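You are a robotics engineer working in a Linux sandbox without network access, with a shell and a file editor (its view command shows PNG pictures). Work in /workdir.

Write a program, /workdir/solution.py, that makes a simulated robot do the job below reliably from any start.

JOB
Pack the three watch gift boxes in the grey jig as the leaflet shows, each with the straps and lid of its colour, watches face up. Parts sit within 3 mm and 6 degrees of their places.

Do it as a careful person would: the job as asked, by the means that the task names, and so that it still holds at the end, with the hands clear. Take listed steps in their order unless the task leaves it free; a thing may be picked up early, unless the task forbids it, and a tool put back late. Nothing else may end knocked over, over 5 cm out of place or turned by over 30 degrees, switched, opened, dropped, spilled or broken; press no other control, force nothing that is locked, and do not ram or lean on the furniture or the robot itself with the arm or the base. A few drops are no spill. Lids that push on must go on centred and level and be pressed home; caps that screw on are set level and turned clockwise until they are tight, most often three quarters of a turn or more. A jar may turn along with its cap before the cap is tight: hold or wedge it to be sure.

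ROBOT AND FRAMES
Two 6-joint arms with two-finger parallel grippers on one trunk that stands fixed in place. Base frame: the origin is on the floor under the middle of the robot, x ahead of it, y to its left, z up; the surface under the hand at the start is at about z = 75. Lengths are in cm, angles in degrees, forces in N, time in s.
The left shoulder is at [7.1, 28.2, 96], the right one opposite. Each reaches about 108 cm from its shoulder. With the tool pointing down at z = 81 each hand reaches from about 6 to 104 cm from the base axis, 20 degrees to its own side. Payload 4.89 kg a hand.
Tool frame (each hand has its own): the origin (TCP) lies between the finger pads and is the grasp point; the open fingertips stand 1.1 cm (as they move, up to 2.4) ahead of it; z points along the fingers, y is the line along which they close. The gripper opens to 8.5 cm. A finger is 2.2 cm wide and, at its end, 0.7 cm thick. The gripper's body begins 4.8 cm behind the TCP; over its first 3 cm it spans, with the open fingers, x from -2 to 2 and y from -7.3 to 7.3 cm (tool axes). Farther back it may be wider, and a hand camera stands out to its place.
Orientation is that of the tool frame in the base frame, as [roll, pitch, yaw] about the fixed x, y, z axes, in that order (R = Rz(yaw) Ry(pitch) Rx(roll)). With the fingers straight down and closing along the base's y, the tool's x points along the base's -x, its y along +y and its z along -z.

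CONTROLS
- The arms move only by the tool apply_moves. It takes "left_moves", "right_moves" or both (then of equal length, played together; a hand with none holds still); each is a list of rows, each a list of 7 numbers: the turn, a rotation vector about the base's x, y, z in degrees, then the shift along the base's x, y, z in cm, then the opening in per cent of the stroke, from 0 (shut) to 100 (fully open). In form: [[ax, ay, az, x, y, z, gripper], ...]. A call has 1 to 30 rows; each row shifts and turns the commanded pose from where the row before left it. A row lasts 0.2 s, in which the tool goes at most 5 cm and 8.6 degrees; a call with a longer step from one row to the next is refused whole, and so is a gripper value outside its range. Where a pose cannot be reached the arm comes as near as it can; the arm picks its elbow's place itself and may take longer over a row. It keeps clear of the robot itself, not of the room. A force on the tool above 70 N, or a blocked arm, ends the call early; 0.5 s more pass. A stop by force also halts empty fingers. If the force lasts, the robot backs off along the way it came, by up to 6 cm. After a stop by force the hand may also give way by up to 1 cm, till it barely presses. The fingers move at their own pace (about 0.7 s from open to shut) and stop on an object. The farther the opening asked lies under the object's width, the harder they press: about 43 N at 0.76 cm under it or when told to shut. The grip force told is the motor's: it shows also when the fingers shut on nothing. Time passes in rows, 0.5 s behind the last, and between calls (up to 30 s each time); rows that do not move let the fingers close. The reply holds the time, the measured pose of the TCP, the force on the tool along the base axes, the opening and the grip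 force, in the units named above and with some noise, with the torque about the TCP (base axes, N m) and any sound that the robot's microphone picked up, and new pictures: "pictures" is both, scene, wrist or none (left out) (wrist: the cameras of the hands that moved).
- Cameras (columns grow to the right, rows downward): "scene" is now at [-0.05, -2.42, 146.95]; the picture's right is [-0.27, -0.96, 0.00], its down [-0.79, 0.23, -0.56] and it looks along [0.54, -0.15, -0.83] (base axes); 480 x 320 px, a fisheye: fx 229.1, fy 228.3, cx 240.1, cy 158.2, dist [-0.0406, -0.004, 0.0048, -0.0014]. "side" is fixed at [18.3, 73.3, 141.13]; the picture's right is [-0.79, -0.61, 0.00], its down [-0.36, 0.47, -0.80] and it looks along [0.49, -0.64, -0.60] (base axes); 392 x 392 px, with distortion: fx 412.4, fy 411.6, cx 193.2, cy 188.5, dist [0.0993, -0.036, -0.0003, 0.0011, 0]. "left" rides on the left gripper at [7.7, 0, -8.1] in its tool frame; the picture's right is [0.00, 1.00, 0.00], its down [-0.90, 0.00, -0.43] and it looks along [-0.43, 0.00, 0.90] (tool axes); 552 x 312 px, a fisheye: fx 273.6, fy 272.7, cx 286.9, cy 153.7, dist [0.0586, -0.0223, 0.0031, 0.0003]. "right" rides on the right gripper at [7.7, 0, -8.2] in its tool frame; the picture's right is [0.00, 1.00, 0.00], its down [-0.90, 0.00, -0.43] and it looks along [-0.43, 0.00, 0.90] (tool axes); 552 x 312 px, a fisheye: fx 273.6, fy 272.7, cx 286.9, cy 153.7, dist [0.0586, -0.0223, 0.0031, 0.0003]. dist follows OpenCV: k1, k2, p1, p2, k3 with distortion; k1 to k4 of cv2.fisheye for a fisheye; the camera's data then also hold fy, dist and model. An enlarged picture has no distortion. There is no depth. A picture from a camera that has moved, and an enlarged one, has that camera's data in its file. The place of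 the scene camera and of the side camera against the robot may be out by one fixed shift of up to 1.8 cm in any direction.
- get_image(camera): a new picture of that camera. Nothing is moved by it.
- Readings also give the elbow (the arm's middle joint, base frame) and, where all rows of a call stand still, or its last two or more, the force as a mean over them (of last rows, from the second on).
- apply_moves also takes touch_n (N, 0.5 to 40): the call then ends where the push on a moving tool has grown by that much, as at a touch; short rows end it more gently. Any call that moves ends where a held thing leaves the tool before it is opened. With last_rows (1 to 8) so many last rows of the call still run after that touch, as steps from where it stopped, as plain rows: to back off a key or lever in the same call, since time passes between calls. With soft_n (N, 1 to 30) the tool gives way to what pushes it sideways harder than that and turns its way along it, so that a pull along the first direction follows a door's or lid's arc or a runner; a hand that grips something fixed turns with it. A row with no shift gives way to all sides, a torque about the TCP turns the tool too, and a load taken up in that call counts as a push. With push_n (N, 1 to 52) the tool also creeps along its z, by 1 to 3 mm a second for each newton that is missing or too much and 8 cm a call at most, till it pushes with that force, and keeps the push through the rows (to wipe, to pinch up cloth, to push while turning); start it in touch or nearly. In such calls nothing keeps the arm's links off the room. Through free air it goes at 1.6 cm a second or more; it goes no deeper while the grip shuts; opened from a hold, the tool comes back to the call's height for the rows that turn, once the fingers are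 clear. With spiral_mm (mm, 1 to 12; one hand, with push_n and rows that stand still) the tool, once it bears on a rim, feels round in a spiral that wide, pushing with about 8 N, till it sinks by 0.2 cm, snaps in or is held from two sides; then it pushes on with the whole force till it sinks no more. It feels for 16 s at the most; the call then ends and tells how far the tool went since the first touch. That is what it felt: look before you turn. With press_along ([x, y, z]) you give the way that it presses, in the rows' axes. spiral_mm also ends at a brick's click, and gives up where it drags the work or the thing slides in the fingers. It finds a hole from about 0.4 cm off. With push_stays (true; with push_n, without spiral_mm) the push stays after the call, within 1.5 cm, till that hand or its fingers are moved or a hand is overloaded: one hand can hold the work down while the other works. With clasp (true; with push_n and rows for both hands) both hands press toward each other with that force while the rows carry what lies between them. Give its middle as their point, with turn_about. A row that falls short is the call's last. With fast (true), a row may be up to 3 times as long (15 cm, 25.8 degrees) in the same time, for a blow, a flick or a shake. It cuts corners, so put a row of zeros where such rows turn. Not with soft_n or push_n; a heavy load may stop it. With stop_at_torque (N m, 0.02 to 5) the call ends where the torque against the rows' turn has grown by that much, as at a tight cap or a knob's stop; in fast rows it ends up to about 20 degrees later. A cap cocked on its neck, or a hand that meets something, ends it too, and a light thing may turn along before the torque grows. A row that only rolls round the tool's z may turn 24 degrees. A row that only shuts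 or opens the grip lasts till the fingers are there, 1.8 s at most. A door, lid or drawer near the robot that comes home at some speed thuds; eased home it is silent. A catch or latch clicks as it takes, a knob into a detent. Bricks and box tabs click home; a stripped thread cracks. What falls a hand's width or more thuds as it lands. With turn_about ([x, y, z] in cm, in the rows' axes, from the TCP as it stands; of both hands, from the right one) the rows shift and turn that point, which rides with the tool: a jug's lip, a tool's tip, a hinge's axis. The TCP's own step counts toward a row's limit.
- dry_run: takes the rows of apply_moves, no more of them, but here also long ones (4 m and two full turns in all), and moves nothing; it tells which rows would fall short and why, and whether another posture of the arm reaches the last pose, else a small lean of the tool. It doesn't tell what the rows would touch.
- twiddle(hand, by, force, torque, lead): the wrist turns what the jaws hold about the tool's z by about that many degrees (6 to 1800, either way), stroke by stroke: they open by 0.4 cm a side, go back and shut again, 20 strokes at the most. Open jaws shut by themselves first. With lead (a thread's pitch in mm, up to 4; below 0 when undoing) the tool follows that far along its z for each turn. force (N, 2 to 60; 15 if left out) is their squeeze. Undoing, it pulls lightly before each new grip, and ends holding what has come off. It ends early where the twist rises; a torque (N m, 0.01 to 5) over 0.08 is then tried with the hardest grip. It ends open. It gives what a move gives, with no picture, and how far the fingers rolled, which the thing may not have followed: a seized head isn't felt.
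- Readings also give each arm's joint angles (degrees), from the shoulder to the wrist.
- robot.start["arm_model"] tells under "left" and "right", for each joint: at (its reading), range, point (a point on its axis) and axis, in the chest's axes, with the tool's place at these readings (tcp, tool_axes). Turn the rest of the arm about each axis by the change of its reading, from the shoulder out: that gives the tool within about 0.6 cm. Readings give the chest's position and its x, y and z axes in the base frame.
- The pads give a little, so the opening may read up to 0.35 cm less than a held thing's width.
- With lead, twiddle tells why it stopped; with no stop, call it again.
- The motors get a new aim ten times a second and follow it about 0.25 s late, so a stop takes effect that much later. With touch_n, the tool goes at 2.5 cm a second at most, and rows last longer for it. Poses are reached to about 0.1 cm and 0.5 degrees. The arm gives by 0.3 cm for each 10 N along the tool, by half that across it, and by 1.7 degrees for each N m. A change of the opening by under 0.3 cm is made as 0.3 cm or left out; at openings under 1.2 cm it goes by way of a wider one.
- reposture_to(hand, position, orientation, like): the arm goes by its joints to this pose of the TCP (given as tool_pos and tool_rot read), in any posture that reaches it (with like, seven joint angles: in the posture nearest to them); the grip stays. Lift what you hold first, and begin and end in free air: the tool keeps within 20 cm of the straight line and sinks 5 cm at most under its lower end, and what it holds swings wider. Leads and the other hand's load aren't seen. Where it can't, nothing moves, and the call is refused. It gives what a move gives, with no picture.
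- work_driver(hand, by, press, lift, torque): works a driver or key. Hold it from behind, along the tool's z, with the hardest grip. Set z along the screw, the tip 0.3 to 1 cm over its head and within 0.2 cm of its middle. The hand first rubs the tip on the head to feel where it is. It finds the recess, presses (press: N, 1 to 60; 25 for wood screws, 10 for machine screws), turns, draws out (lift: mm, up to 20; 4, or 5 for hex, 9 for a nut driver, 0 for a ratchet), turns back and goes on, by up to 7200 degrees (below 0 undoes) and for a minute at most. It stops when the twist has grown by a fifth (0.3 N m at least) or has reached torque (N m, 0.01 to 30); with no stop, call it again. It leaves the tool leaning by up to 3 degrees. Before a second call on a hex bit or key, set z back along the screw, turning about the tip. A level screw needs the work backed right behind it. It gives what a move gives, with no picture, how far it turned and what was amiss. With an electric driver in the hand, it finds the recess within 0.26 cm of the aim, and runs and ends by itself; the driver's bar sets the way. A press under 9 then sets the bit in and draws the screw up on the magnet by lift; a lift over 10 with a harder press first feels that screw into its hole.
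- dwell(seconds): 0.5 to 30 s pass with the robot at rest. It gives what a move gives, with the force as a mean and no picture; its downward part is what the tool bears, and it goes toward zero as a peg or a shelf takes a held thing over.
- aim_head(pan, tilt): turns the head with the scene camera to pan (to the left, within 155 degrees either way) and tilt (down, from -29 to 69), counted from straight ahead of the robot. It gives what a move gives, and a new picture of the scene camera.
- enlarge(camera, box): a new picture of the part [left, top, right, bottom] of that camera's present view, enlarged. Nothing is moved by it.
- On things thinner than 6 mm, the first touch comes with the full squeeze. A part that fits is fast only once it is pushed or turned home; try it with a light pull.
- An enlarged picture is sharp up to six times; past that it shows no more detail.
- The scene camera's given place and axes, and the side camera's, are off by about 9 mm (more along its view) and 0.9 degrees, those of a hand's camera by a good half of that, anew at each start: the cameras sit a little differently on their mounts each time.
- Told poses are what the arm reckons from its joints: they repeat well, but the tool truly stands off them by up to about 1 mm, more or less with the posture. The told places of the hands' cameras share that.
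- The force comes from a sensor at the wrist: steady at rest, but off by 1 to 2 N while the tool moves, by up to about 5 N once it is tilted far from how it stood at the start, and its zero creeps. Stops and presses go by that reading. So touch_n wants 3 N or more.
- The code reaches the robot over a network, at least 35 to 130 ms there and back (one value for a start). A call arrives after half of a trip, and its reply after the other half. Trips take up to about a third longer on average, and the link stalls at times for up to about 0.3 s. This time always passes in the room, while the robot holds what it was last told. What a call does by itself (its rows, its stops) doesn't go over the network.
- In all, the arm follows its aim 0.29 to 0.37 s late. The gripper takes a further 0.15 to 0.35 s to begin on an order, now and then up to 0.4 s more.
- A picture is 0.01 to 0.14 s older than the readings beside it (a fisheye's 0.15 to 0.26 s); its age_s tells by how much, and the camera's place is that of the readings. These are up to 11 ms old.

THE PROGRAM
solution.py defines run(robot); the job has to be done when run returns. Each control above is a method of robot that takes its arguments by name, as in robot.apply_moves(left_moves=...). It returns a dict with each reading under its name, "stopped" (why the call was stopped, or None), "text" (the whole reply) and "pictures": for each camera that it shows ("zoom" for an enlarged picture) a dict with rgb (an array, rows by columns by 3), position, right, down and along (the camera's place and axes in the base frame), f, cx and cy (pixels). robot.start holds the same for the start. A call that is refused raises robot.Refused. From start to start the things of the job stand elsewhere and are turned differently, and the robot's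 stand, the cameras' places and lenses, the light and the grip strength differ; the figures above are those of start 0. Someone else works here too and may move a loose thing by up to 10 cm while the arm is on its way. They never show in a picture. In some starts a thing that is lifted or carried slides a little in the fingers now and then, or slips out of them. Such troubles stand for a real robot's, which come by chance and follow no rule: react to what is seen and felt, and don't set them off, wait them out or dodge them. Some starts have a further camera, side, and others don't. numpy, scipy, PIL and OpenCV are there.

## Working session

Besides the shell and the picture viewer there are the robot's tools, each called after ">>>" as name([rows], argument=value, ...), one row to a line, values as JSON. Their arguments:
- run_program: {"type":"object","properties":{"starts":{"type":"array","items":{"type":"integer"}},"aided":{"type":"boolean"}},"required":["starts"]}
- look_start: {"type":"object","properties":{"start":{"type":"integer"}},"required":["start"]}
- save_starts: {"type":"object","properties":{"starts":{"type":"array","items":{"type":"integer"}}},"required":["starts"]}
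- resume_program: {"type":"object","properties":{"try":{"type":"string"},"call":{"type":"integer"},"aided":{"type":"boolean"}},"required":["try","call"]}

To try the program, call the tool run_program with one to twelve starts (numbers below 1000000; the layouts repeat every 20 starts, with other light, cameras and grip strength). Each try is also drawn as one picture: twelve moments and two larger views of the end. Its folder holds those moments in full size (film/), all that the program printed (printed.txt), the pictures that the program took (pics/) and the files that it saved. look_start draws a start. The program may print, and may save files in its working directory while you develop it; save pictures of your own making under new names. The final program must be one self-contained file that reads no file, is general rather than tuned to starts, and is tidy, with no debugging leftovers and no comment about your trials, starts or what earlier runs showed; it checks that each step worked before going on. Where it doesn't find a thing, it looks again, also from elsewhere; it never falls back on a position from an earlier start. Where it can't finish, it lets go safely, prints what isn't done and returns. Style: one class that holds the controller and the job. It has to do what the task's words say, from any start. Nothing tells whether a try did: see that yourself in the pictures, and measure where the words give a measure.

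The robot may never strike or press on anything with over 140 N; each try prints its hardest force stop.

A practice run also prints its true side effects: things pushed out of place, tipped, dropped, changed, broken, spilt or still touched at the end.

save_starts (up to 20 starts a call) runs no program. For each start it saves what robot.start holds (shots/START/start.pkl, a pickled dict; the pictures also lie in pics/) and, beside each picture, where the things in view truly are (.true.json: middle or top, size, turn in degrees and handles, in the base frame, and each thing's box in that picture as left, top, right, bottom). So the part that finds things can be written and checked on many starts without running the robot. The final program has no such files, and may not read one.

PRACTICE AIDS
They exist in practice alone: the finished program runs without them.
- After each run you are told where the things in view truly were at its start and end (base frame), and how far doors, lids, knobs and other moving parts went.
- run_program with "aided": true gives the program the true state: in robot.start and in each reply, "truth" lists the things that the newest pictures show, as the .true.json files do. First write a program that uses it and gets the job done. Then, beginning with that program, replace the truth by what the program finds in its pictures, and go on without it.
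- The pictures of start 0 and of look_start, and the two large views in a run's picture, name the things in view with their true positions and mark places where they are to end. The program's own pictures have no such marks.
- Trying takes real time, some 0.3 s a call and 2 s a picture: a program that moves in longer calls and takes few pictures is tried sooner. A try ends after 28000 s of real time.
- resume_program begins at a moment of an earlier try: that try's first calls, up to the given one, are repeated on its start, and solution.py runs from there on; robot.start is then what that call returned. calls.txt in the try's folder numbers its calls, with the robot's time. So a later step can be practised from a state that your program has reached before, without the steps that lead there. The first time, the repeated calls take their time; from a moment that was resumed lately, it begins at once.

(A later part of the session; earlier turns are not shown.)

```bash
cd /workdir && cat part_vision.py
```

```text
"""Packs three watch gift boxes in the jig, in the order that the leaflet shows.

Lengths are in cm and angles in degrees.  A pose is a 4 x 4 matrix.  The frame of a part lies in the
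middle of its underside, x along its length (away from the jig's tag once it is packed) and z up.  The
frame of a hand is its tool frame turned so that z is up and the camera looks along +x.
"""
from collections import Counter
from itertools import permutations, product
from types import SimpleNamespace

import cv2
import numpy as np
from scipy.ndimage import distance_transform_edt, gaussian_filter1d, maximum_filter
from scipy.optimize import least_squares
from scipy.spatial.transform import Rotation

HANDS = ('left', 'right')
COLOURS = ('black', 'pink', 'blue')
COLOURED = ('bottom', 'straps', 'lid')
TOOL_TO_HAND = np.diag([-1.0, 1.0, -1.0])
STROKE = 8.5
TIP_REACH = ([0, 1.5, 2.8, 3.3, 4.5, 5.4, 6.5, 7.5, 8.5], [2.46, 2.45, 2.39, 2.34, 2.19, 2.03, 1.76, 1.45, 1.1])
PAD_HALF_WIDTH, PAD_THICKNESS = 1.1, 0.7
TABLE_Z = 75.0
PLATE_HEIGHT, PLATE_SHIFT, NEST_PITCH, TAG_X = 0.6, 0.75, 9.5, -7.49
LEAFLET_HALF_WIDTH, LEAFLET_HEIGHT, LEAFLET_LEAN = 21.0, 26.7, 14.7
FACE_CELL = 0.05
STEEPEST = 48


# ---------------------------------------------------------------- poses

def pose(x=0.0, y=0.0, z=0.0, yaw=0.0, pitch=0.0, roll=0.0):
    angles = np.radians([yaw, pitch, roll])
    (cy, cp, cr), (sy, sp, sr) = np.cos(angles), np.sin(angles)
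    return np.array([[cy * cp, cy * sp * sr - sy * cr, cy * sp * cr + sy * sr, x],
                     [sy * cp, sy * sp * sr + cy * cr, sy * sp * cr - cy * sr, y],
                     [-sp, cp * sr, cp * cr, z],
                     [0, 0, 0, 1]])


def coordinates(matrix):
    """The six numbers that pose() takes."""
    return np.r_[matrix[:3, 3], Rotation.from_matrix(matrix[:3, :3]).as_euler('xyz', degrees=True)[::-1]]


def offset(origin, other):
    """The coordinates of one pose as seen from another."""
    return coordinates(np.linalg.inv(origin) @ other)


def carry(matrix, points):
    return np.asarray(points, float) @ matrix[:3, :3].T + matrix[:3, 3]


def corners(xs, ys, zs):
    return np.array([(x, y, z) for x in xs for y in ys for z in zs], float)


def tip_reach(gap):
    """How far the fingertips stand below the TCP at this opening."""
    return float(np.interp(gap, *TIP_REACH))


# ---------------------------------------------------------------- shapes of the things

def ring(half_x, half_y, radius=0.0, spacing=0.3):
    """Points round a rounded rectangle, with their outward normals; sharp corners are left out."""
    points, normals = [], []
    for quarter in range(4):
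        out = np.array([np.cos(quarter * np.pi / 2), np.sin(quarter * np.pi / 2)])
        along = np.array([-out[1], out[0]])
        away, half = (half_y, half_x - radius) if quarter % 2 else (half_x, half_y - radius)
        count = int(round(2 * half / spacing))
        for step in range(count):
            points.append(out * away + along * half * ((2 * step + 1) / count - 1))
            normals.append(out)
        count = int(round(radius * np.pi / 2 / spacing))
        for step in range(count):
            angle = (step + 0.5) / count * np.pi / 2
            normals.append(out * np.cos(angle) + along * np.sin(angle))
            points.append(out * (away - radius) + along * half + normals[-1] * radius)
    return np.array(points), np.array(normals)


def edge_table(rows, **more):
    return SimpleNamespace(points=rows[:, :3], tangents=rows[:, 3:6], above=rows[:, 6:9], below=rows[:, 9:], **more)


def make_shape(length, width, height, radius=0.0, profile=None, marks=(), paint=(), detail=1.0, spacing=0.3,
               middle=0.0, lugs=0.0):
    """Describes a slab by its edges and by the brightness pattern on its top.

    profile lists (inset, z) of the side from top to bottom; marks are the outlines on the top, as
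    (x, y, half_x, half_y, radius); paint lists such outlines with a brightness and a line width.
    lugs is the half width of the stretch at each end where something else makes the outline.
    An edge point shows when one of the faces above and below it looks at the camera and the other doesn't.
    """
    rows = []
    up = np.array([0.0, 0.0, 1.0])

    def add(points, normals, z, above, below):
        count = len(points)
        rows.append(np.c_[points, np.full(count, z), -normals[:, 1], normals[:, 0], np.zeros(count),
                          np.broadcast_to(above, (count, 3)), np.broadcast_to(below, (count, 3))])

    points, normals = ring(length / 2, width / 2, radius, spacing)
    points, normals = (values[np.abs(points[:, 1]) >= lugs] for values in (points + (middle, 0), normals))
    profile = profile or [(0.0, height), (0.0, 0.0)]
    faces = [up] + [np.c_[normals * (z0 - z1), np.full(len(points), i0 - i1)]
                    for (i0, z0), (i1, z1) in zip(profile, profile[1:])] + [-up]
    for level, (inset, z) in enumerate(profile):
        sharp_top = level == 0 and len(profile) == 2
        add(points - inset * normals, normals, z, faces[level], -up if sharp_top else faces[level + 1])
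    for x, y, half_x, half_y, bend in marks:
        points, normals = ring(half_x, half_y, bend, spacing)
        add(points + (x, y), normals, height, up, -up)

    x, y = np.meshgrid(np.arange(0.25 - length / 2, length / 2 - 0.25, FACE_CELL),
                       np.arange(0.25 - width / 2, width / 2 - 0.25, FACE_CELL), indexing='ij')
    pattern = np.zeros(x.shape, np.float32)
    for x0, y0, half_x, half_y, bend, value, line in paint:
        distance = outline_distance(x - x0, y - y0, half_x, half_y, bend)
        pattern[np.abs(distance) < line / 2 if line else distance < 0] = value
    inside = outline_distance(x, y, length / 2, width / 2, radius) < -0.2
    return edge_table(np.vstack(rows), length=length, width=width, height=height, radius=radius, middle=middle,
                      face=np.stack([x + middle, y, np.full(x.shape, height)], -1), pattern=pattern, inside=inside,
                      detail=detail, rim=max(z for inset, z in profile if inset == 0))


def outline_distance(x, y, half_x, half_y, radius=0.0):
    """Signed distance to a rounded rectangle round the origin."""
    dx, dy = np.abs(x) - half_x + radius, np.abs(y) - half_y + radius
    return np.hypot(np.maximum(dx, 0), np.maximum(dy, 0)) + np.minimum(np.maximum(dx, dy), 0) - radius


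def eased(height, radius, facets=2):
    """The profile of a side whose upper and lower edges are rounded."""
    bend = [(radius * (1 - np.sin(angle)), radius * (1 - np.cos(angle)))
            for angle in np.linspace(0, np.pi / 2, facets + 1)]
    return [(inset, height - z) for inset, z in bend] + bend[::-1]


def make_leaflet():
    """The foot and the two slanting sides of the standing leaflet; its frame lies in the middle of the foot."""
    slant = np.array([LEAFLET_LEAN, 0.0, LEAFLET_HEIGHT])
    points = [(0.0, y, 0.2) for y in np.linspace(-1, 1, 60) * (LEAFLET_HALF_WIDTH - 0.5)]
    points += [slant * t + (0, side * LEAFLET_HALF_WIDTH, 0) for side in (-1, 1) for t in np.linspace(0.03, 0.6, 20)]
    tangents = np.array([(0.0, 1.0, 0.0)] * 60 + [slant / np.linalg.norm(slant)] * 40)
    up = np.tile([0.0, 0.0, 1.0], (100, 1))
    return edge_table(np.c_[points, tangents, up, -up])


POCKETS = {'watch': (2.4, 0.0, 2.2, 1.7, 0.0), 'charger': (-3.0, 0.0, 1.46, 1.46, 1.46)}
STRAPS = [(0.0, 1.03, 5.06, 0.86, 0.25), (1.65, -1.03, 3.42, 0.86, 0.25)]
WATCH_SCREEN, WATCH_BAR = (0.0, 0.0, 1.54, 1.3, 0.0), (-0.56, 0.0, 0.065, 0.65, 0.0)
CHARGER_DISC = (0.0, 0.0, 1.05, 1.05, 1.05)
INNER_RIM = (0.0, 0.0, 5.85, 2.55, 0.0)
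WATCH_WITH_LUGS = 4.2
LID_LOGO = [(2.15, 0.0, 0.8, 0.79, 0.1, 1, 0.08), (-2.15, 0.0, 0.8, 0.79, 0.1, 1, 0.08),
            (0.0, 0.0, 1.35, 1.31, 0.3, 1, 0.12), (0.0, 0.0, 0.78, 0.0, 0.0, 1, 0.08)]
SHAPES = {
    'bottom': make_shape(12.0, 5.4, 1.9, profile=eased(1.9, 0.04), marks=[INNER_RIM]),
    'straps': make_shape(11.0, 4.5, 1.0, marks=STRAPS,
                         paint=[strap + (-1, 0) for strap in STRAPS] + [(-2.28, -1.03, 0.55, 0.94, 0.0, -0.5, 0)]),
    'inlay': make_shape(11.5, 4.9, 2.0, marks=POCKETS.values(), paint=[p + (-1, 0) for p in POCKETS.values()]),
    'watch': make_shape(3.8, 3.2, 1.15, 0.7, eased(1.15, 0.42, 4), marks=[WATCH_SCREEN, WATCH_BAR], detail=0.5,
                        spacing=0.12, lugs=1.15,
                        paint=[WATCH_BAR + (1, 0), (0.19, 0.0, 0.27, 1.0, 0.0, 0.6, 0)]),
    'charger': make_shape(2.8, 2.8, 1.0, 1.4, [(0.0, 0.94), (0.0, 0.24)], marks=[CHARGER_DISC],
                          paint=[CHARGER_DISC + (-1, 0)], spacing=0.12),
    'lid': make_shape(12.0, 5.4, 2.4, profile=eased(2.4, 0.04), paint=LID_LOGO, detail=0.25,
                      marks=[(0.0, 0.0, 1.41, 1.37, 0.36), (0.0, 0.0, 1.29, 1.25, 0.24)]),
}
BLANKS = {'straps': make_shape(11.0, 4.5, 1.0), 'lid': make_shape(12.0, 5.4, 2.4, profile=eased(2.4, 0.04))}
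GUIDE = make_shape(2.0, 2.0, 0.55)
JIG = make_shape(15.5, 28.98, PLATE_HEIGHT, profile=[(0.1, 0.6), (0.03, 0.57), (0.0, 0.5), (0.0, 0.0)],
                 marks=[(TAG_X, k * NEST_PITCH, 0.64, 2.8, 0.0) for k in (-1, 0, 1)], spacing=0.5, middle=-PLATE_SHIFT)
LEAFLET = make_leaflet()
WATCH_CYAN = make_shape(3.8, 3.2, 1.15, 0.7, paint=[WATCH_BAR + (1, 0)], detail=0.5)


def solid(shape):
    """The corners of the box that holds a shape."""
    return corners((-shape.length / 2, shape.length / 2), (-shape.width / 2, shape.width / 2), (0, shape.height))


def finger_blocks(gap):
    """Convex blocks, in the hand's frame, that hold the fingers and their links."""
    inner, tip = gap / 2, -tip_reach(gap)
    blocks = []
    for side in (-1, 1):
        pad = np.vstack([corners((-1.15, 1.15), (inner, inner + 0.75), (tip,)),
                         corners((-1.15, 1.15), (inner, inner + 1.6), (tip + 3.8,))])
        link = np.vstack([corners((-1.6, 1.6), (inner + 0.3, inner + 2.4), (tip + 3.6,)),
                          corners((-2.0, 2.0), (min(inner, 2.0), inner + 3.4), (tip + 5.6,))])
        blocks += [pad * (1, side, 1), link * (1, side, 1)]
    return blocks


# ---------------------------------------------------------------- pictures

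def project(view, points):
    """Pixels of points in an enlarged picture, with pixel middles at whole numbers."""
    local = (np.asarray(points, float) - view.camera[:3, 3]) @ view.camera[:3, :3]
    return local[..., :2] / np.maximum(local[..., 2:], 0.5) * view.f + view.centre


def sample(image, pixels):
    """The image's values at these pixels; zero outside it."""
    count = pixels.size // 2
    flat = np.resize(pixels.astype(np.float32), (count // 256 + 1, 256, 2))
    values = cv2.remap(image, flat, None, cv2.INTER_LINEAR).astype(np.float32)
    return values.reshape(flat.size // 2, -1)[:count].reshape(pixels.shape[:-1] + image.shape[2:])


def cover(view, blocks, margin=0.0):
    """The mask of the pixels that these convex blocks take up, grown by a margin in cm."""
    mask = np.zeros(view.rgb.shape[:2], np.uint8)
    for block in blocks:
        hull = cv2.convexHull(np.round(project(view, block)).astype(np.int32))
        cv2.fillConvexPoly(mask, hull, 1)
        if margin:
            cv2.polylines(mask, [hull], True, 1, int(np.ceil(2 * margin * pixels_per_cm(view, block))))
    return mask > 0


def pixels_per_cm(view, points):
    return view.f / max(float((np.mean(points, 0) - view.camera[:3, 3]) @ view.camera[:3, 2]), 2.0)


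def shows(view, points):
    """Which points lie in the picture and are not behind the fingers or what they hold."""
    return sample(view.clear, project(view, points)) == 255


def white_gain(pixels):
    """The factors for red, green and blue that make the pale ones among these pixels grey."""
    pixels = pixels[(pixels.min(1) > 0.75 * pixels.max(1)) & (pixels.max(1) < 250)].astype(np.float32)
    if len(pixels) < 20:
        return np.ones(3, np.float32)
    pale = pixels[pixels[:, 1] >= np.percentile(pixels[:, 1], 70)]
    return np.median(pale.mean(1, keepdims=True) / np.maximum(pale, 1), 0)


def colours_at(view, points):
    """Red, green and blue at these points, with the camera's colour cast taken out."""
    return np.minimum(sample(view.smooth, project(view, points)) * view.gain, 255 * view.gain.min())


def materials(view, points):
    """How much the picture looks like each material at these points, from 0 to 1."""
    def ramp(value, low, high):
        return np.clip((value - low) / (high - low), 0, 1)

    colours = colours_at(view, points)
    level = np.log(colours + 8)
    red, blue = level[..., 0] - level[..., 1], level[..., 2] - level[..., 1]
    maps = {'green': ramp(-np.maximum(red, blue), 0.05, 0.13),
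            'blue': ramp(blue, 0.15, 0.3) * ramp(-red, 0.02, 0.15),
            'pink': ramp(red, 0.08, 0.17) * ramp(blue, -0.07, 0.0) * ramp(colours[..., 0], 45, 75),
            'brown': ramp(red - blue, 0.15, 0.3) * ramp(-blue, 0.03, 0.11) * ramp(red, -0.06, 0.02)}
    maps['neutral'] = np.clip(1 - sum(maps.values()), 0, 1)
    maps['white'] = maps['neutral'] * ramp(colours.max(-1), 80, 125)
    maps['black'] = maps['neutral'] - maps['white']
    return maps


def edge_strength(view, shape, where, reach, lowest):
    """For the shape's edge points that show: the picture's edges across them, within reach (cm)."""
    sight = carry(np.linalg.inv(where), view.camera[:3, 3]) - shape.points
    seen = ((sight * shape.above).sum(1) > 0) != ((sight * shape.below).sum(1) > 0)
    seen &= (shape.points[:, 2] >= lowest) & shows(view, carry(where, shape.points))
    if not seen.any():
        return None
    points = shape.points[seen]
    pixels = project(view, carry(where, points))
    along = project(view, carry(where, points + 0.01 * shape.tangents[seen])) - pixels
    along /= np.linalg.norm(along, axis=1, keepdims=True) + 1e-9
    across = along[:, ::-1] * (-1, 1)
    scale = pixels_per_cm(view, carry(where, points))
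    count = int(2 * (reach * scale + 4))
    steps = np.arange(-count, count + 1) / 2
    grid = pixels[:, None] + steps[:, None] * across[:, None]
    profile = sample(view.rgb, grid[:, :, None] + np.arange(-2, 3)[:, None] * along[:, None, None]).mean(2)
    slope = np.linalg.norm(gaussian_filter1d(profile, 1.8, axis=1, order=1, mode='nearest'), axis=2) * 2
    peak = (slope == maximum_filter(slope, (1, 5))) & (sample(view.clear, grid) == 255)
    peak[:, :4] = peak[:, -4:] = False
    before, after = np.roll(slope, 1, 1), np.roll(slope, -1, 1)
    places = steps + 0.25 * (after - before) / np.maximum(2 * slope - before - after, 1e-6) * peak
    return SimpleNamespace(points=points, pixels=pixels, across=across, places=places, scale=scale,
                           strength=peak * slope ** 2 / (slope ** 2 + 0.36 * (profile.mean(2) + 20)))


def fit_edges(shape, scene, start, spread, reaches, lowest=-1.0):
    """Adjusts parameters until the shape's edges lie on edges in the pictures.

    scene(parameters) gives the (view, pose) pairs; spread is how far each parameter may be from its
    start, 0 to keep it.  Returns the parameters and the share of the edge points that found an edge.
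    """
    start, spread = np.array(start, float), np.array(spread, float)
    free = np.flatnonzero(spread)
    values, support = start.copy(), 0.0
    for reach in reaches:
        cuts = [edge_strength(view, shape, where, 2 * reach, lowest) for view, where in scene(values)]
        if sum(len(cut.points) for cut in cuts if cut) < 10:
            return values, 0.0

        def shifts(parameters):
            return [((project(view, carry(where, cut.points)) - cut.pixels) * cut.across).sum(1)
                    for (view, where), cut in zip(scene(parameters), cuts) if cut]

        slopes = np.stack([np.concatenate(shifts(values + 1e-3 * np.eye(len(values))[k])) / 1e-3 for k in free], 1)
        for _ in range(3):
            misses, weights, found = [], [], []
            for cut, shift in zip(filter(None, cuts), shifts(values)):
                width = max(reach * cut.scale, 0.8)
                miss = cut.places - shift[:, None]
                liking = cut.strength * np.exp(-0.5 * (miss / width) ** 2)
                best = np.arange(len(miss)), liking.argmax(1)
                misses.append(miss[best])
                found.append(liking[best])
                weights.append(liking[best] / width ** 2)
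            misses, weights = np.concatenate(misses), np.concatenate(weights)
            normal = slopes.T @ (slopes * weights[:, None]) + np.diag(spread[free] ** -2.0)
            pull = slopes.T @ (weights * misses) - (values - start)[free] / spread[free] ** 2
            values[free] += np.linalg.solve(normal, pull)
            support = float(np.concatenate(found).mean())
    return values, support


def search_edges(shape, views, where, ranges, lowest=-1.0):
    """The poses near this one that meet the most edges in the pictures, best first; ranges are per coordinate."""
    size = np.ptp(shape.points[:, :2], axis=0).max() / 2
    free = np.flatnonzero(ranges)
    lever = np.array([1, 1, 1] + [np.radians(size)] * 3)
    step = max(ranges * lever) / 8
    axes = [np.linspace(-ranges[k], ranges[k], 2 * int(np.ceil(ranges[k] * lever[k] / step)) + 1) for k in free]
    trials = np.stack(np.meshgrid(*axes, indexing='ij'), -1).reshape(-1, len(free))
    scores = -1e-3 * ((trials / np.array(ranges)[free]) ** 2).sum(1)
    for view in views:
        cut = edge_strength(view, shape, where, 14 * step, lowest)
        if cut is None:
            continue
        moved = [project(view, carry(where @ pose(*1e-3 * np.eye(6)[k]), cut.points)) for k in free]
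        slopes = np.stack([((pixels - cut.pixels) * cut.across).sum(1) / 1e-3 for pixels in moved])
        width = max(1.2 * step * cut.scale, 1.5)
        span = np.arange(-int(2 * width), int(2 * width) + 1)
        table = np.max([np.roll(cut.strength, k, 1) * np.exp(-0.5 * (k / width) ** 2) for k in span], 0)
        columns = np.clip(np.rint(2 * trials @ slopes).astype(int) + table.shape[1] // 2, 0, table.shape[1] - 1)
        scores += table[np.arange(len(table)), columns].sum(1)
    tops = np.flatnonzero(scores == maximum_filter(scores.reshape([len(axis) for axis in axes]), 3).ravel())
    return [where @ pose(*trials[k] @ np.eye(6)[free]) for k in tops[np.argsort(-scores[tops])[:5]]]


def locate(shape, views, where, spread, ranges=None, lowest=-1.0, tries=4):
    """Refines a pose from pictures, after a search if ranges are given.  Also returns the share of edges found."""
    def fit(start, reach):
        change, support = fit_edges(shape, lambda c: [(view, start @ pose(*c)) for view in views], np.zeros(6), spread,
                                    (reach, reach / 2, 0.025), lowest)
        return start @ pose(*change), support

    def best(fits):
        limits = np.where(ranges[:3], 1.5 * np.array(ranges[:3]) + 0.03, np.inf)
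        return max(fits, key=lambda fit: fit[1] - 0.2 * (np.abs(offset(where, fit[0])[:3]) > limits).any())

    if ranges is None:
        return fit(where, 0.04)
    starts = search_edges(shape, views, where, np.array(ranges, float), lowest)
    fits = [fit(start, max(max(ranges[:3]) / 8, 0.06)) for start in starts[:tries]]
    if tries > 1:
        fits.append(fit(where, 0.04))
        fits += [fit(best(fits)[0] @ pose(x), 0.04) for x in (-0.3, -0.15, 0.15, 0.3)]
    return best(fits)


def without(view, blocks, margin=0.06):
    """The picture with what lies behind these convex blocks marked as hidden."""
    return SimpleNamespace(**{**vars(view), 'clear': view.clear * ~cover(view, blocks, margin)})


def brown_only(view):
    """The picture with nothing left but the brown of the inlays."""
    amount = np.maximum(view.rgb @ (np.float32([0.5, 0.5, -1]) * view.gain), 0) + 130
    return SimpleNamespace(**{**vars(view), 'rgb': np.dstack([amount] * 3).astype(np.float32)})


def pattern_match(view, shape, where, mix=(0, 1, 0)):
    """Correlation of the detail painted on the shape's top with a mix of the picture's red, green and blue."""
    points = carry(where, shape.face)
    used = shape.inside & shows(view, points)
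    if used.sum() < 0.3 * shape.inside.sum():
        return 0.0
    weight = used.astype(np.float32)

    def detail(image, blur):
        fine, coarse = (cv2.GaussianBlur(image * weight, (0, 0), b) / (cv2.GaussianBlur(weight, (0, 0), b) + 1e-6)
                        for b in (blur, shape.detail / FACE_CELL))
        return (fine - coarse)[used]

    expected = detail(shape.pattern, max(1.0, 18 / pixels_per_cm(view, where[None, :3, 3])))
    found = detail(sample(view.rgb, project(view, points)) @ np.float32(mix), 1.0)
    return float(expected @ found / (np.linalg.norm(expected) * np.sqrt(found @ found + len(found)) + 1e-6))


def top_points(view, shape, where):
    """Points spread over what shows of the shape's top."""
    points = carry(where, shape.face[::3, ::3][shape.inside[::3, ::3]])
    return points[shows(view, points)]


def share(view, shape, where, material):
    """How much of the top that shows has this material's colour."""
    points = top_points(view, shape, where)
    return float(materials(view, points)[material].mean()) if len(points) else 0.0


def bleached(view, shape, where):
    """Whether bright light has wiped out much of the print on a top."""
    return (sample(view.smooth, project(view, carry(where, shape.face[::3, ::3])))[..., 1] > 235).mean() > 0.5


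def tint(view, shape, where):
    """The colour of the darker part of a top, which neither print nor shine disturbs.  Bright light bleaches pink."""
    points = top_points(view, shape, where)
    colours = colours_at(view, points[materials(view, points)['green'] < 0.5]) if len(points) else points
    if len(colours) <= 0.6 * len(points):
        return None
    red, green, blue = np.log(np.median(colours[colours[:, 1] <= np.percentile(colours[:, 1], 40)], 0) + 8)
    if blue - red > 0.33:
        return 'blue'
    if green - blue > 0.1:
        return 'brown'
    return 'pink' if red - green > 0.12 or green > np.log(213) else 'black'
```

```bash
cd /workdir && sed -n 288,540p part_ctrl.py
```

```text
        if points is not None:
            local = carry(np.linalg.inv(self.where(hand) @ self.mount[hand] @ self.correction[hand]), points)
            aside = np.linalg.norm(local[:, :2], axis=1, keepdims=True) + 1e-9
            angle = np.arctan2(aside, local[:, 2:])
            radius = angle * (1 + lens['dist'][0] * angle ** 2) * lens['f']
            pixels = local[:, :2] / aside * radius + (lens['cx'], lens['cy'])
            middle, half = (pixels.min(0) + pixels.max(0)) / 2, np.clip(np.ptp(pixels, axis=0).max() / 2 + 8, 50, half)
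        middle = np.clip(middle, half, (width - half, height - half))
        picture = self.robot.enlarge(camera=hand, box=[int(v) for v in (*(middle - half), *(middle + half))])
        self.dbg_truth = picture.get('truth')  #DBG
        picture = picture['pictures']['zoom']
        rgb = np.asarray(picture['rgb'], np.uint8)
        where = self.camera_of(picture) @ np.linalg.inv(self.mount[hand])
        where[:3, 3] = self.reading[hand + '_tool_pos']
        view = SimpleNamespace(rgb=rgb, smooth=cv2.GaussianBlur(rgb, (0, 0), 1.0), name=hand, hand=where,
                               told=where @ self.mount[hand], told_f=picture['f'],
                               gap=self.reading[hand + '_finger_gap'],
                               centre=np.array([picture['cx'], picture['cy']]) - 0.25)
        self.register(view)
        self.dbg_view(view)  #DBG
        return view

    def register(self, view):
        """Gives a picture its corrected camera and colours, and marks what the fingers and the leaflet hide."""
        view.gain, view.f = self.gain[view.name], view.told_f * self.focus[view.name]
        view.camera = view.told @ self.correction[view.name]
        fingers = [carry(view.hand, block) for block in finger_blocks(view.gap)]
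        calibrated = not np.allclose(self.correction[view.name], np.eye(4))
        hidden = cover(view, fingers, 0.12 if calibrated else 0.6)
        if self.leaflet is not None and calibrated:
            block = leaflet_block(self.leaflet)
            if (carry(np.linalg.inv(view.camera), block)[:, 2] > 2).all():
                hidden |= cover(view, [block])
        hidden[:3] = hidden[-3:] = hidden[:, :3] = hidden[:, -3:] = True
        view.clear = np.uint8(255) * ~hidden

    def hand_for(self, point):
        if self.active and abs(point[1]) < 8 and stretch(self.active, pose(point[0], point[1], 86)) < 0.9:
            return self.active
        return 'left' if point[1] > 0 else 'right'

    def look_down_at(self, point, height, yaw=0.0):
        """A wide picture of the table round a point, from this height or, near the leaflet, from higher up."""
        hand = self.hand_for(point)
        goal = pose(point[0], point[1], height, yaw) @ pose(5.5 - 0.14 * (height + 9 - self.floor), pitch=12)
        while self.leaflet_gap(drawn_in(hand, goal), STROKE) < 3:
            goal = pose(x=-1) @ goal
        self.opening[hand] = STROKE
        self.travel(hand, drawn_in(hand, goal))
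        return self.look(hand)

    def note_parts(self, views, middle=None, radius=30):
        """Brings the list of loose parts up to date with pictures, and returns those that they show."""
        seen = [part for view in views
                for part in find_parts(view, carry(view.hand, (4, 0, 0)) if middle is None else middle,
                                       radius, self.floor)
                if self.on_table(part.pose[:3, 3])]
        found = []
        for part in sorted(seen, key=lambda part: -part.score):
            rivals = [other for other in self.loose
                      if covers(part, other.pose[:3, 3]) or covers(other, part.pose[:3, 3])]
            if not any(other.score > part.score < 1.3 or any(other is new for new in found) for other in rivals):
                self.forget(*rivals)
                self.loose.append(part)
                found.append(part)
        return found

    def forget(self, *parts):
        self.loose = [other for other in self.loose if not any(other is part for part in parts)]

    def on_table(self, point):
        """Whether a place is neither on the jig nor under the leaflet."""
        x, y, _ = carry(np.linalg.inv(self.jig[self.active or HANDS[0]]), point)
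        behind, aside, _ = carry(np.linalg.inv(self.leaflet), point)
        return outline_distance(x + PLATE_SHIFT, y, JIG.length / 2, JIG.width / 2) > 0 and (
            behind < 0 or abs(aside) > LEAFLET_HALF_WIDTH)

    # ------------------------------------------------------------ getting to know the table

    def survey(self):
        """Finds the jig and the leaflet, calibrates both cameras on the jig and lists the loose parts."""
        for hand in HANDS:
            self.move(hand, [raised(self.where(hand), max(106 - self.where(hand)[2, 3], 0.1))])
        self.park('right')
        views, fixtures = [], None
        for shift in (0, 10):
            for side in (1, -1):
                for x, y in ((42, 48), (62, 48), (82, 48), (82, 17), (62, 17), (42, 17)):
                    views.append(self.look_down_at((x + shift, side * (y - shift / 2)), 106))
            for hand in HANDS:
                pixels = [view.rgb[::8, ::8].reshape(-1, 3) for view in views if view.name == hand]
                self.gain[hand] = white_gain(np.vstack(pixels))
            for view in views:
                self.register(view)
            fixtures = find_fixtures(views)
            if fixtures:
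                break
        if not fixtures:
            raise RuntimeError('the jig and the leaflet were not found')
        jig, self.leaflet = fixtures
        print('fixtures', coordinates(jig).round(1), coordinates(self.leaflet).round(1))  #DBG
        for hand in HANDS[::-1]:
            jig_views = self.calibrate(hand, jig)
        self.floor = np.mean([self.jig[hand][2, 3] for hand in HANDS])
        self.read_tags(jig_views)
        rough, self.leaflet = self.leaflet, None
        for view in views:
            self.register(view)
        self.leaflet = locate(LEAFLET, views + jig_views, raised(rough, self.floor - rough[2, 3]),
                              (1, 1, 0, 3, 0, 0), (3, 3, 0, 4, 0, 0))[0]
        for view in views + jig_views[:1]:
            self.register(view)
        self.note_parts(views + jig_views[:1])
        print('leaflet', coordinates(self.leaflet).round(1), len(self.loose), ' '.join('%s%s(%.0f,%.0f)' % (p.kind[:3], (p.colour or '')[:3], *p.pose[:2, 3]) for p in self.loose))  #DBG

    def calibrate(self, hand, jig):
        """Finds the camera's true place on the hand and the jig's exact pose, as this arm reckons it."""
        above = jig @ pose(-2, 0, 20)
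        self.opening[hand] = STROKE
        views = []
        for goal in (above, above @ pose(yaw=85), above @ pose(yaw=-85),
                     jig @ pose(-3, -NEST_PITCH, 5.5), jig @ pose(-3, NEST_PITCH, 5.5),
                     jig @ pose(-6, 8 * SIDE[hand], 5.5, -70 * SIDE[hand])):
            self.travel(hand, drawn_in(hand, goal))
            views.append(self.look(hand))
        jig = raised(jig, self.feel_plate(hand, jig) - PLATE_HEIGHT - jig[2, 3])

        plate = corners((-8, 7), (-14, 14), (PLATE_HEIGHT,))
        apparent = []
        for view in views[:3]:
            guess = search_edges(JIG, [view], jig, np.array([3.5, 3.5, 3, 4, 0, 0]))[0]
            guess = locate(JIG, [view], guess, (1, 1, 1, 2, 1, 1), (1, 1, 1, 1.5, 0, 0))[0]
            apparent.append(carry(np.linalg.inv(view.camera) @ guess, plate))

        def split(values):
            return pose(*values[:6]), jig @ pose(values[6], values[7], 0, values[8])

        def misses(values):
            correction, where = split(values)
            return np.concatenate([(carry(view.told @ correction, points) - carry(where, plate)).ravel()
                                   for view, points in zip(views, apparent)] + [0.05 * values[:6]])

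        def scene(values):
            correction, where = split(values)
            return [(SimpleNamespace(**{**vars(view), 'camera': view.told @ correction, 'f': view.f * values[9]}),
                     where) for view in views]

        values = least_squares(misses, np.zeros(9), loss='soft_l1', f_scale=0.2).x
        values, support = fit_edges(JIG, scene, np.r_[values, 1], np.r_[np.ones(9), 0.001],
                                    (0.3, 0.15, 0.08, 0.05, 0.04))
        print('calibration', hand, values.round(3), round(support, 2), coordinates(split(values)[1]).round(2))  #DBG
        if support < 0.3:
            raise RuntimeError('the %s camera could not be calibrated on the jig' % hand)
        (self.correction[hand], self.jig[hand]), self.focus[hand] = split(values), values[9]
        grey = carry(self.jig[hand], corners(np.linspace(-5, 5, 20), np.linspace(-13, 13, 40), (PLATE_HEIGHT,)))
        pixels = [sample(view.rgb, project(view, grey[shows(view, grey)])) for view in views[:3]]
        self.gain[hand] = white_gain(np.vstack(pixels))
        print('gain', self.gain[hand])  #DBG
        for view in views:
            self.register(view)
        return views

    def feel_plate(self, hand, jig):
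        """The height of the jig's plate, by a light touch."""
        self.opening[hand] = 3.0
        touch = jig @ pose(z=PLATE_HEIGHT + tip_reach(3.0))
        self.travel(hand, raised(touch, 4))
        self.move(hand, [raised(touch, 0.6)], speed=0.3, touch_n=TOUCH)
        if self.move(hand, [raised(touch, -2)], speed=0.1, touch_n=TOUCH):
            raise RuntimeError('the jig was not where it seemed to be')
        height = self.where(hand)[2, 3] - tip_reach(self.reading[hand + '_finger_gap'])
        self.move(hand, [raised(touch, 5)])
        return height

    def read_tags(self, views):
        """Gives each nest the colour of its tag."""
        places = (NEST_PITCH, 0.0, -NEST_PITCH)
        tags = np.stack([corners(TAG_X + np.linspace(-0.3, 0.3, 4), y + np.linspace(-2, 2, 9), (PLATE_HEIGHT,))
                         for y in places])
        amounts = sum(np.stack([materials(view, carry(self.jig[view.name], tags))[colour].mean(1)
                                for colour in COLOURS], 1) for view in views[:3])
        order = max(permutations(range(3)), key=lambda order: amounts[range(3), order].sum())
        self.nests = [SimpleNamespace(colour=COLOURS[k], place=pose(0, y, PLATE_HEIGHT), packed={}, attempts=Counter())
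                      for k, y in zip(order, places)]

    def find(self, kind, colour):
        """A loose part of this kind; looks over the table again if none is known."""
        def known():
            return [part for part in self.loose if part.kind == kind and part.colour == colour]

        if not known():
            middle = self.jig[HANDS[0]][:2, 3]
            places = [middle + (x, y) for x in (-20, -3, 14, 28) for y in (-50, -30, -10, 10, 30, 50)]
            places = [point for point in places if point[0] < self.leaflet[0, 3]
                      or abs(point[1] - self.leaflet[1, 3]) > LEAFLET_HALF_WIDTH]
            for yaw in (0, 35):
                left = list(places)
                while left and not known():
                    here = self.where(self.active or HANDS[0])[:2, 3]
                    point = left.pop(int(np.argmin([np.linalg.norm(point - here) for point in left])))
                    self.note_parts([self.look_down_at(point, 96, -yaw * np.sign(point[1]))])
        return max(known(), key=lambda part: part.score, default=None)

    def search_round(self, kind, colour, place, far=True):
        """Looks for a fallen part at a place and, with far, all round it."""
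        self.mishap = True
        for middle in place + np.array([(0, 0), (-11, 0), (11, 0), (0, -13), (0, 13)][:5 if far else 1]):
            views = [self.look_down_at(middle + aside, self.floor + height)
                     for aside, height in (((-3, 0), 21), ((3, -6), 17), ((3, 6), 17))]
            part = find_stray(views, kind, colour, middle, 10, self.floor, self.things(self.active))
            print('   stray upright', part and (coordinates(part.pose).round(1).tolist(), round(part.support, 2), round(part.score - part.support, 2), part.flat), middle.round(1))  #DBG
            if part:
                return part
        return None

    def note_stray(self, part, colour):
        """Lists a part that has gone astray as the first of its kind to be taken."""
        if part:
            part.colour, part.score = colour, part.score + 1
            self.loose.append(part)

    # ------------------------------------------------------------ picking

    @staticmethod
    def grips(part):
        """The ways to hold a part, as (hand's pose on the part, width between the fingers, cost)."""
        shape, full_depth = part.shape, STEPS[part.kind].depth
        for turn, shift, lean, depth in product(range(0, 360, {'charger': 15, 'watch': 90}.get(part.kind, 180)),
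                                                range(-4, 5) if shape.length > 5 else (0,), range(-24, 25, 6),
                                                (full_depth, 0.55 * full_depth)):
            width = WATCH_WITH_LUGS if turn % 180 and part.kind == 'watch' else shape.width
            lift = PAD_HALF_WIDTH * abs(np.sin(np.radians(lean)))
            local = pose(z=shape.height - depth + lift, yaw=turn) @ pose(shift, pitch=lean) @ pose(z=tip_reach(width))
            cost = 0.8 * abs(shift) + 0.3 * abs(lean) + 6 * (depth < full_depth) + 3 * (width != shape.width)
            yield local, width, cost

    def plan_grasp(self, hand, part, nest, view=None):
        """The best way to take a part so that it can also be packed, clear of what a picture shows round it."""
        room = self.finger_room(view, part) if view and part.flat else lambda where, gap: 1.0
        near = [(other, where) for other, where in self.things(hand, but=part)
                if np.linalg.norm(where[:2, 3] - part.pose[:2, 3]) < 14 + other.width / 2]
        refused = [where for other, where in self.refusals if other == hand]
        habit = len(refused) + 0.1 * max(-SIDE[hand] * part.pose[1, 3], 0) - 0.8 * (hand == self.active)
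        seat = self.seat_of(hand, nest, part.kind)
        best = None
        for local, width, cost in sorted(self.grips(part), key=lambda grip: grip[2]):
            where, turn = part.pose @ local, coordinates(local)[3]
            cost += habit + abs(coordinates(where)[3]) / 90 + sum(10 for p in refused if np.abs(p - where).max() < 0.5)
            packing = min(STEPS[part.kind].turns, key=lambda way: abs(wrap(turn + way)))
            cost += abs(wrap(turn + packing)) / 70
            poses = [where, where @ pose(z=HOVER), raised(where, HOVER), raised(seat @ pose(yaw=packing) @ local, 3)]
            if best and cost > best.cost or not all(reachable(hand, p) for p in poses):
                continue
```

```bash
cd /workdir && sed -n 540,775p part_ctrl.py
```

```text
                continue
            cost += 150 * max(0, *(stretch(hand, p) - EASY_STRETCH for p in poses))
            for margin in (0.55, 0.3):
                gap = width + 2 * margin
                leaflet = min(self.leaflet_gap(p, gap) for p in poses[:2])
                points = carry(where, np.vstack([hand_points(gap), finger_points(width)]))
                space = min(clearance(points, near) + 0.1, points[:, 2].min() - self.floor + 0.4)
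                total = (cost + 4 * (0.55 - margin) + 15 * max(0.45 - min(space, room(where, gap)), 0)
                         + 20 * (space < 0.05) + 10 * max(1.5 - leaflet, 0) ** 2)
                if leaflet > 0.3 and (best is None or total < best.cost):
                    best = SimpleNamespace(hand=hand, pose=where, width=width, gap=gap, free=space > 0.05, cost=total)
        return best

    def finger_room(self, view, part):
        """A function that tells how much bare table the picture shows round the fingertips of a grasp."""
        cell, steps = 0.1, np.arange(-9, 9, 0.1)
        points = (corners(steps, steps, (self.floor,)) + (*part.pose[:2, 3], 0)).reshape(len(steps), len(steps), 3)
        judged = shows(without(view, [carry(part.pose, part.shape.points)], 0.15), points)
        blocked = cv2.blur((1 - materials(view, points)['green']) * judged, (3, 3)) > 0.6
        distance = distance_transform_edt(~blocked) - distance_transform_edt(blocked) if blocked.any() else None

        def room(where, gap):
            if distance is None:
                return 1.0
            ys = gap / 2 + np.array([0, 0.4, PAD_THICKNESS + 0.2])
            tips = carry(where, corners(np.linspace(-1, 1, 5) * PAD_HALF_WIDTH, np.r_[ys, -ys], (-tip_reach(gap),)))
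            cells = np.clip(np.rint((tips[:, :2] - points[0, 0, :2]) / cell).astype(int), 0, len(blocked) - 1)
            return max(distance[cells[:, 0], cells[:, 1]].min() * cell, -0.5)

        return room

    def look_closely(self, hand, shape, where, border=0.0):
        return self.look(hand, carry(where, solid(shape) * (1.1, 1.1, 1) + np.sign(solid(shape)) * (border, border, 0)))

    def look_at_part(self, hand, part):
        """Looks at a loose part.  Returns the picture and the part as it lies now, or None for it if it is gone."""
        view = self.look_closely(hand, part.shape, part.pose, 2.2)
        if part.flat:
            self.forget(part)
            found = [other for other in self.note_parts([view], part.pose[:2, 3], 10)
                     if (other.kind, other.colour) == (part.kind, part.colour)]
            if not found:
                return view, None
            part = min(found, key=lambda other: np.linalg.norm(other.pose[:2, 3] - part.pose[:2, 3]))
            part.pose = raised(part.pose, self.floor - part.pose[2, 3])
        askew = not part.flat
        part.pose, support = locate(part.shape, [view], part.pose, (0.2, 0.2, 0.05 * askew, 1, askew, askew),
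                                    (0.4, 0.4, 0, 2, 0, 0))
        return view, part if support > 0.6 * part.support else None

    def pick(self, part, nest):
        """Takes hold of a part.  False if it was gone or could not be held."""
        grasps = [self.plan_grasp(hand, part, nest) for hand in HANDS]
        grasp = min(filter(None, grasps), key=lambda grasp: grasp.cost, default=None)
        if grasp is None:
            self.make_room(self.hand_for(part.pose[:2, 3]), part, nest)
            return False
        for _ in range(4):
            hand, place = grasp.hand, part.pose[:2, 3]
            self.opening[hand] = grasp.width + 2.0
            if not self.travel(hand, grasp.pose @ pose(z=HOVER)):
                self.refusals.append((hand, grasp.pose))
                break
            view, seen = self.look_at_part(hand, part)
            if seen is None:
                print('   part not there')  #DBG
                self.forget(part)
                found = self.note_parts([self.look_down_at(place, self.floor + 19)]) if part.flat else []
                if not any((other.kind, other.colour) == (part.kind, part.colour) for other in found):
                    self.note_stray(self.search_round(part.kind, part.colour, place), part.colour)
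                return False
            part = seen
            grasp = self.plan_grasp(hand, part, nest, view)
            if grasp is None:
                break
            print('   seen', hand, coordinates(part.pose).round(2)[:4 if part.flat else 6], round(part.support, 2), round(part.score - part.support, 2), 'grasp', offset(part.pose, grasp.pose).round()[[0, 3, 4]], round(grasp.gap, 1), round(grasp.cost, 1))  #DBG
            if not grasp.free or len(self.refusals) >= 2:
                self.make_room(hand, part, nest)
                return False
            change = offset(view.hand, grasp.pose @ pose(z=HOVER))
            if np.linalg.norm(change[:3]) < 3.5 and np.abs(change[3:]).max() < 25 and self.close_in(grasp, part):
                return True
        part.score -= 0.5
        return False

    def close_in(self, grasp, part):
        """Comes down round a part, makes sure that it still lies there, closes the fingers on it and lifts it."""
        hand, shape = grasp.hand, part.shape
        self.opening[hand] = grasp.gap
        height = np.clip(self.travel_height(hand, [grasp.pose]) - 1.2 - grasp.pose[2, 3],
                         STEPS[part.kind].depth + 0.8, HOVER)
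        self.move(hand, [grasp.pose @ pose(z=height)], rest=2)
        view = self.look_closely(hand, shape, part.pose)
        if part.flat:
            view = without(view, [carry(where, other.points) for other, where in self.things(hand, but=part)
                                  if np.linalg.norm(where[:2, 3] - part.pose[:2, 3]) < 12 and other.height > 1.5])
        turning = part.kind != 'charger'
        where, support = locate(shape, [view], part.pose, (0.2, 0.2, 0.08, 2 * turning, 0, 0), (0.4, 0.4, 0, 4, 0, 0))
        sight = carry(where, (0, 0, shape.height)) - view.camera[:3, 3]
        bias = sight / sight[2] * (where[2, 3] - part.pose[2, 3]) * part.flat
        where = pose(*-bias) @ where
        change = offset(part.pose, where)
        if support < 0.5 * part.support or np.abs(change[:2]).max() > 0.25 or turning and abs(change[3]) > 4:
            print('   moved', change.round(2)[:4], round(support, 2))  #DBG
            return False
        self.move(hand, [grasp.pose], speed=0.4, touch_n=TOUCH + 1)
        if np.linalg.norm(offset(grasp.pose, self.where(hand))[:3]) < 0.3:
            self.set_opening(hand, grasp.width - SQUEEZE)
            print('   grip', self.reading[hand + '_finger_gap'], self.reading[hand + '_grip_force'], self.reading[hand + '_ft_force'], 'bias', bias[2].round(2))  #DBG
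            if self.holding(hand) and abs(self.reading[hand + '_finger_gap'] - grasp.width) < 0.3:
                grip = np.linalg.inv(self.where(hand)) @ part.pose @ pose(*change[:3])
                self.held = SimpleNamespace(**vars(part), width=grasp.width, grip=pose(y=-grip[1, 3]) @ grip,
                                            bias=bias @ grasp.pose[:3, :3])
                self.free_places += [part.pose] * part.flat
                self.refusals = []
                self.forget(part)
                if self.move(hand, [raised(self.where(hand), 1.2)], speed=0.5, rest=2):
                    self.measure_grip(hand, first=True)
                return True
            self.set_opening(hand, grasp.gap + 0.5)
        print('   refused', offset(grasp.pose, self.where(hand)).round(2))  #DBG
        self.refusals.append((hand, grasp.pose))
        self.move(hand, [grasp.pose @ pose(z=3)], speed=0.9)
        return False

    def measure_grip(self, hand, first=False, lowest=-1.0):
        """Measures how the held part sits in the fingers now; it may have slid.  False if the picture doesn't tell."""
        held = self.held
        shape, turning = held.shape, held.kind != 'charger'
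        view = self.look_closely(hand, shape, self.where(hand) @ held.grip)
        seeming = view.hand @ pose(*held.bias)
        expected = raised(seeming @ held.grip, -CLOSING_SAG * (first and turning))
        along = 1 - np.abs(held.grip[1, :2]).round() if turning else np.ones(2)
        play = np.r_[0.1, 0.1, turning * np.r_[0.06, 1.0, along * (1.0 if shape.length > 5 else 0.4) + 0.1]]
        where, support = locate(shape, [view], expected, play if first else 0.4 * play,
                                (0.1, 0.1, 0.06 * turning, 0, 0, 0) if first else None, lowest)
        spread = (*0.1 + 0.4 * along, 0.4, turning, *0.5 + 4 * along)
        slides = [(*size * along, size, 0, *10 * size * along * turning) for size in (0.5, 1.3)]
        slid, slid_support = max((locate(shape, [view], expected, spread, ranges, lowest, 3) for ranges in slides),
                                 key=lambda fit: fit[1])
        print('   first' if first else '   held', offset(expected, where).round(2), round(support, 2), 'SLID' if slid_support > support + 0.12 else 'or', offset(expected, slid).round(2), round(slid_support, 2), self.reading[view.name + '_grip_force'])  #DBG
        if slid_support > support + 0.12:
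            where, support = slid, slid_support
        if first and held.kind == 'straps':
            turned = where @ pose(yaw=180)
            if pattern_match(view, shape, turned) > pattern_match(view, shape, where) + 0.1:
                print('   nudge: other way round')  #DBG
                where = turned
        held.grip = np.linalg.inv(seeming) @ where
        return support > 0.3

    def drag(self, hand, part, shift):
        """Draws a part along under the fingertips."""
        self.opening[hand] = SHUT
        yaw = (coordinates(part.pose)[3] + 90) % 180 - 90
        start = pose(*carry(part.pose, (0, 0, part.shape.height)), yaw) @ pose(z=tip_reach(SHUT))
        if self.travel(hand, raised(start, 1.5)):
            if not self.move(hand, [raised(start, -0.5)], speed=0.15, touch_n=TOUCH):
                self.move(hand, [pose(*shift) @ self.where(hand)], speed=0.1, push_n=5)
            self.move(hand, [raised(start, 2)], speed=0.9)

    def shoves(self, hand, part, seat):
        """The ways to push a part by one of its sides, as (hand's first pose, shift of the part, cost).

        It goes to its seat if it is nearly there, and else away from the things beside it.
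        """
        shape, things = part.shape, self.things(hand, but=part)
        ground = height_map(things, part.pose[:2, 3], self.floor, grown=0.15)
        outline = carry(part.pose, shape.points[::3])
        miss = seat[:2, 3] - part.pose[:2, 3]
        homing = np.linalg.norm(miss) < 2.5

        def gaps(shift):
            points = outline[:, :2] + shift
            return np.array([clearance(np.c_[points, np.full(len(points), where[2, 3])], [(other, where)])
                             for other, where in things if where[2, 3] + other.height > outline[:, 2].min() + 0.3]
                            + [self.leaflet_gap(pose(*points.mean(0), outline[:, 2].max()), STROKE) - 3])

        for turn in range(0, 360, 15 if part.kind == 'charger' else 90):
            turned = part.pose @ pose(yaw=turn)
            way = turned[:2, 0] / np.linalg.norm(turned[:2, 0])
            extent = shape.width if turn % 180 else shape.length
            side = carry(turned, corners((-extent / 2,), (0,), (0, shape.height)))
            behind = side[np.argmin(side[:, :2] @ way), :2] - way * (PAD_HALF_WIDTH + RUN_UP)
            start = pose(*behind, tip_reach(SHUT), (coordinates(turned)[3] + 90) % 180 - 90)
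            for distance in (way @ miss,) if homing else (1.5, 3, 5):
                tips = np.vstack([carry(pose(*way * gone) @ start, finger_points(SHUT))
                                  for gone in np.linspace(0, distance + RUN_UP, 8)])
                height = max((ground(tips) - tips[:, 2]).max() + 0.15, side[0, 2] + 0.1)
                if distance < 0.2 or height > side[1, 2] - 0.25 or not reachable(hand, raised(start, height + 3)):
                    continue
                squeezed = max((np.minimum(gaps(0), 0.3) - gaps(way * distance * stage)).max()
                               for stage in (0.2, 0.4, 0.7, 1))
                cost = 10 * max(squeezed - 0.1, 0) + np.maximum(2 - gaps(way * distance), 0).max() + 0.15 * distance
                if self.leaflet_gap(raised(start, height), SHUT) > 1 and (homing or squeezed < 0.5):
                    yield raised(start, height), way * distance, -distance if homing else cost

    def make_room(self, hand, part, nest):
        """Pushes a part that the fingers can't get round, and finds it again."""
        self.refusals = []
        shoves = self.shoves(hand, part, self.seat_of(hand, nest, part.kind))
        start, shift, _ = min(shoves, key=lambda shove: shove[2], default=(None, 0, 0))
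        print('   nudge room', np.round(shift, 1), start is not None and coordinates(start).round(1))  #DBG
        self.opening[hand] = SHUT
        if start is not None and self.travel(hand, raised(start, 3)):
            if self.move(hand, [start], speed=0.3, touch_n=TOUCH):
                end = pose(*shift * (1 + RUN_UP / np.linalg.norm(shift))) @ start
                self.move(hand, [end], speed=0.2, touch_n=2 * TOUCH)
            self.move(hand, [raised(self.where(hand), 3)], speed=0.9)
        self.forget(part)
        self.note_stray(self.search_round(part.kind, part.colour, part.pose[:2, 3] + shift), part.colour)

    # ------------------------------------------------------------ packing

    def base_of(self, hand, nest, kind):
        """The pose of the part, or of the nest, that takes this kind of part."""
        on = STEPS[kind].on
        return self.jig[hand] @ (nest.packed[on] if on else nest.place)

    def seat_of(self, hand, nest, kind):
        """Where a part of this kind belongs."""
        x, y, _, yaw, _, _ = coordinates(self.base_of(hand, nest, kind))
        return pose(x, y, self.jig[hand][2, 3] + PLATE_HEIGHT + STEPS[kind].seat, yaw) @ pose(STEPS[kind].along)

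    def hand_pose_for(self, hand, seat):
        """The hand's pose that puts the held part in its seat, turned the handiest of the ways it may lie."""
        poses = [seat @ pose(yaw=turn) @ np.linalg.inv(self.held.grip) for turn in STEPS[self.held.kind].turns]
        return min(poses, key=lambda where: abs(coordinates(where)[3]) + 1000 * (not reachable(hand, where)))

    def bring(self, hand, nest, goal):
        """Carries the held part to a pose over its nest, from one end rather than across the other boxes."""
        jig = self.jig[hand]
        start, end = (carry(np.linalg.inv(jig), (where @ self.held.grip)[:3, 3])[:2]
                      for where in (self.where(hand), goal))
        others = [other.place[1, 3] for other in self.nests if other is not nest and other.packed]
        lane = 11.0 if self.held.shape.length > 5 else 9.5
```

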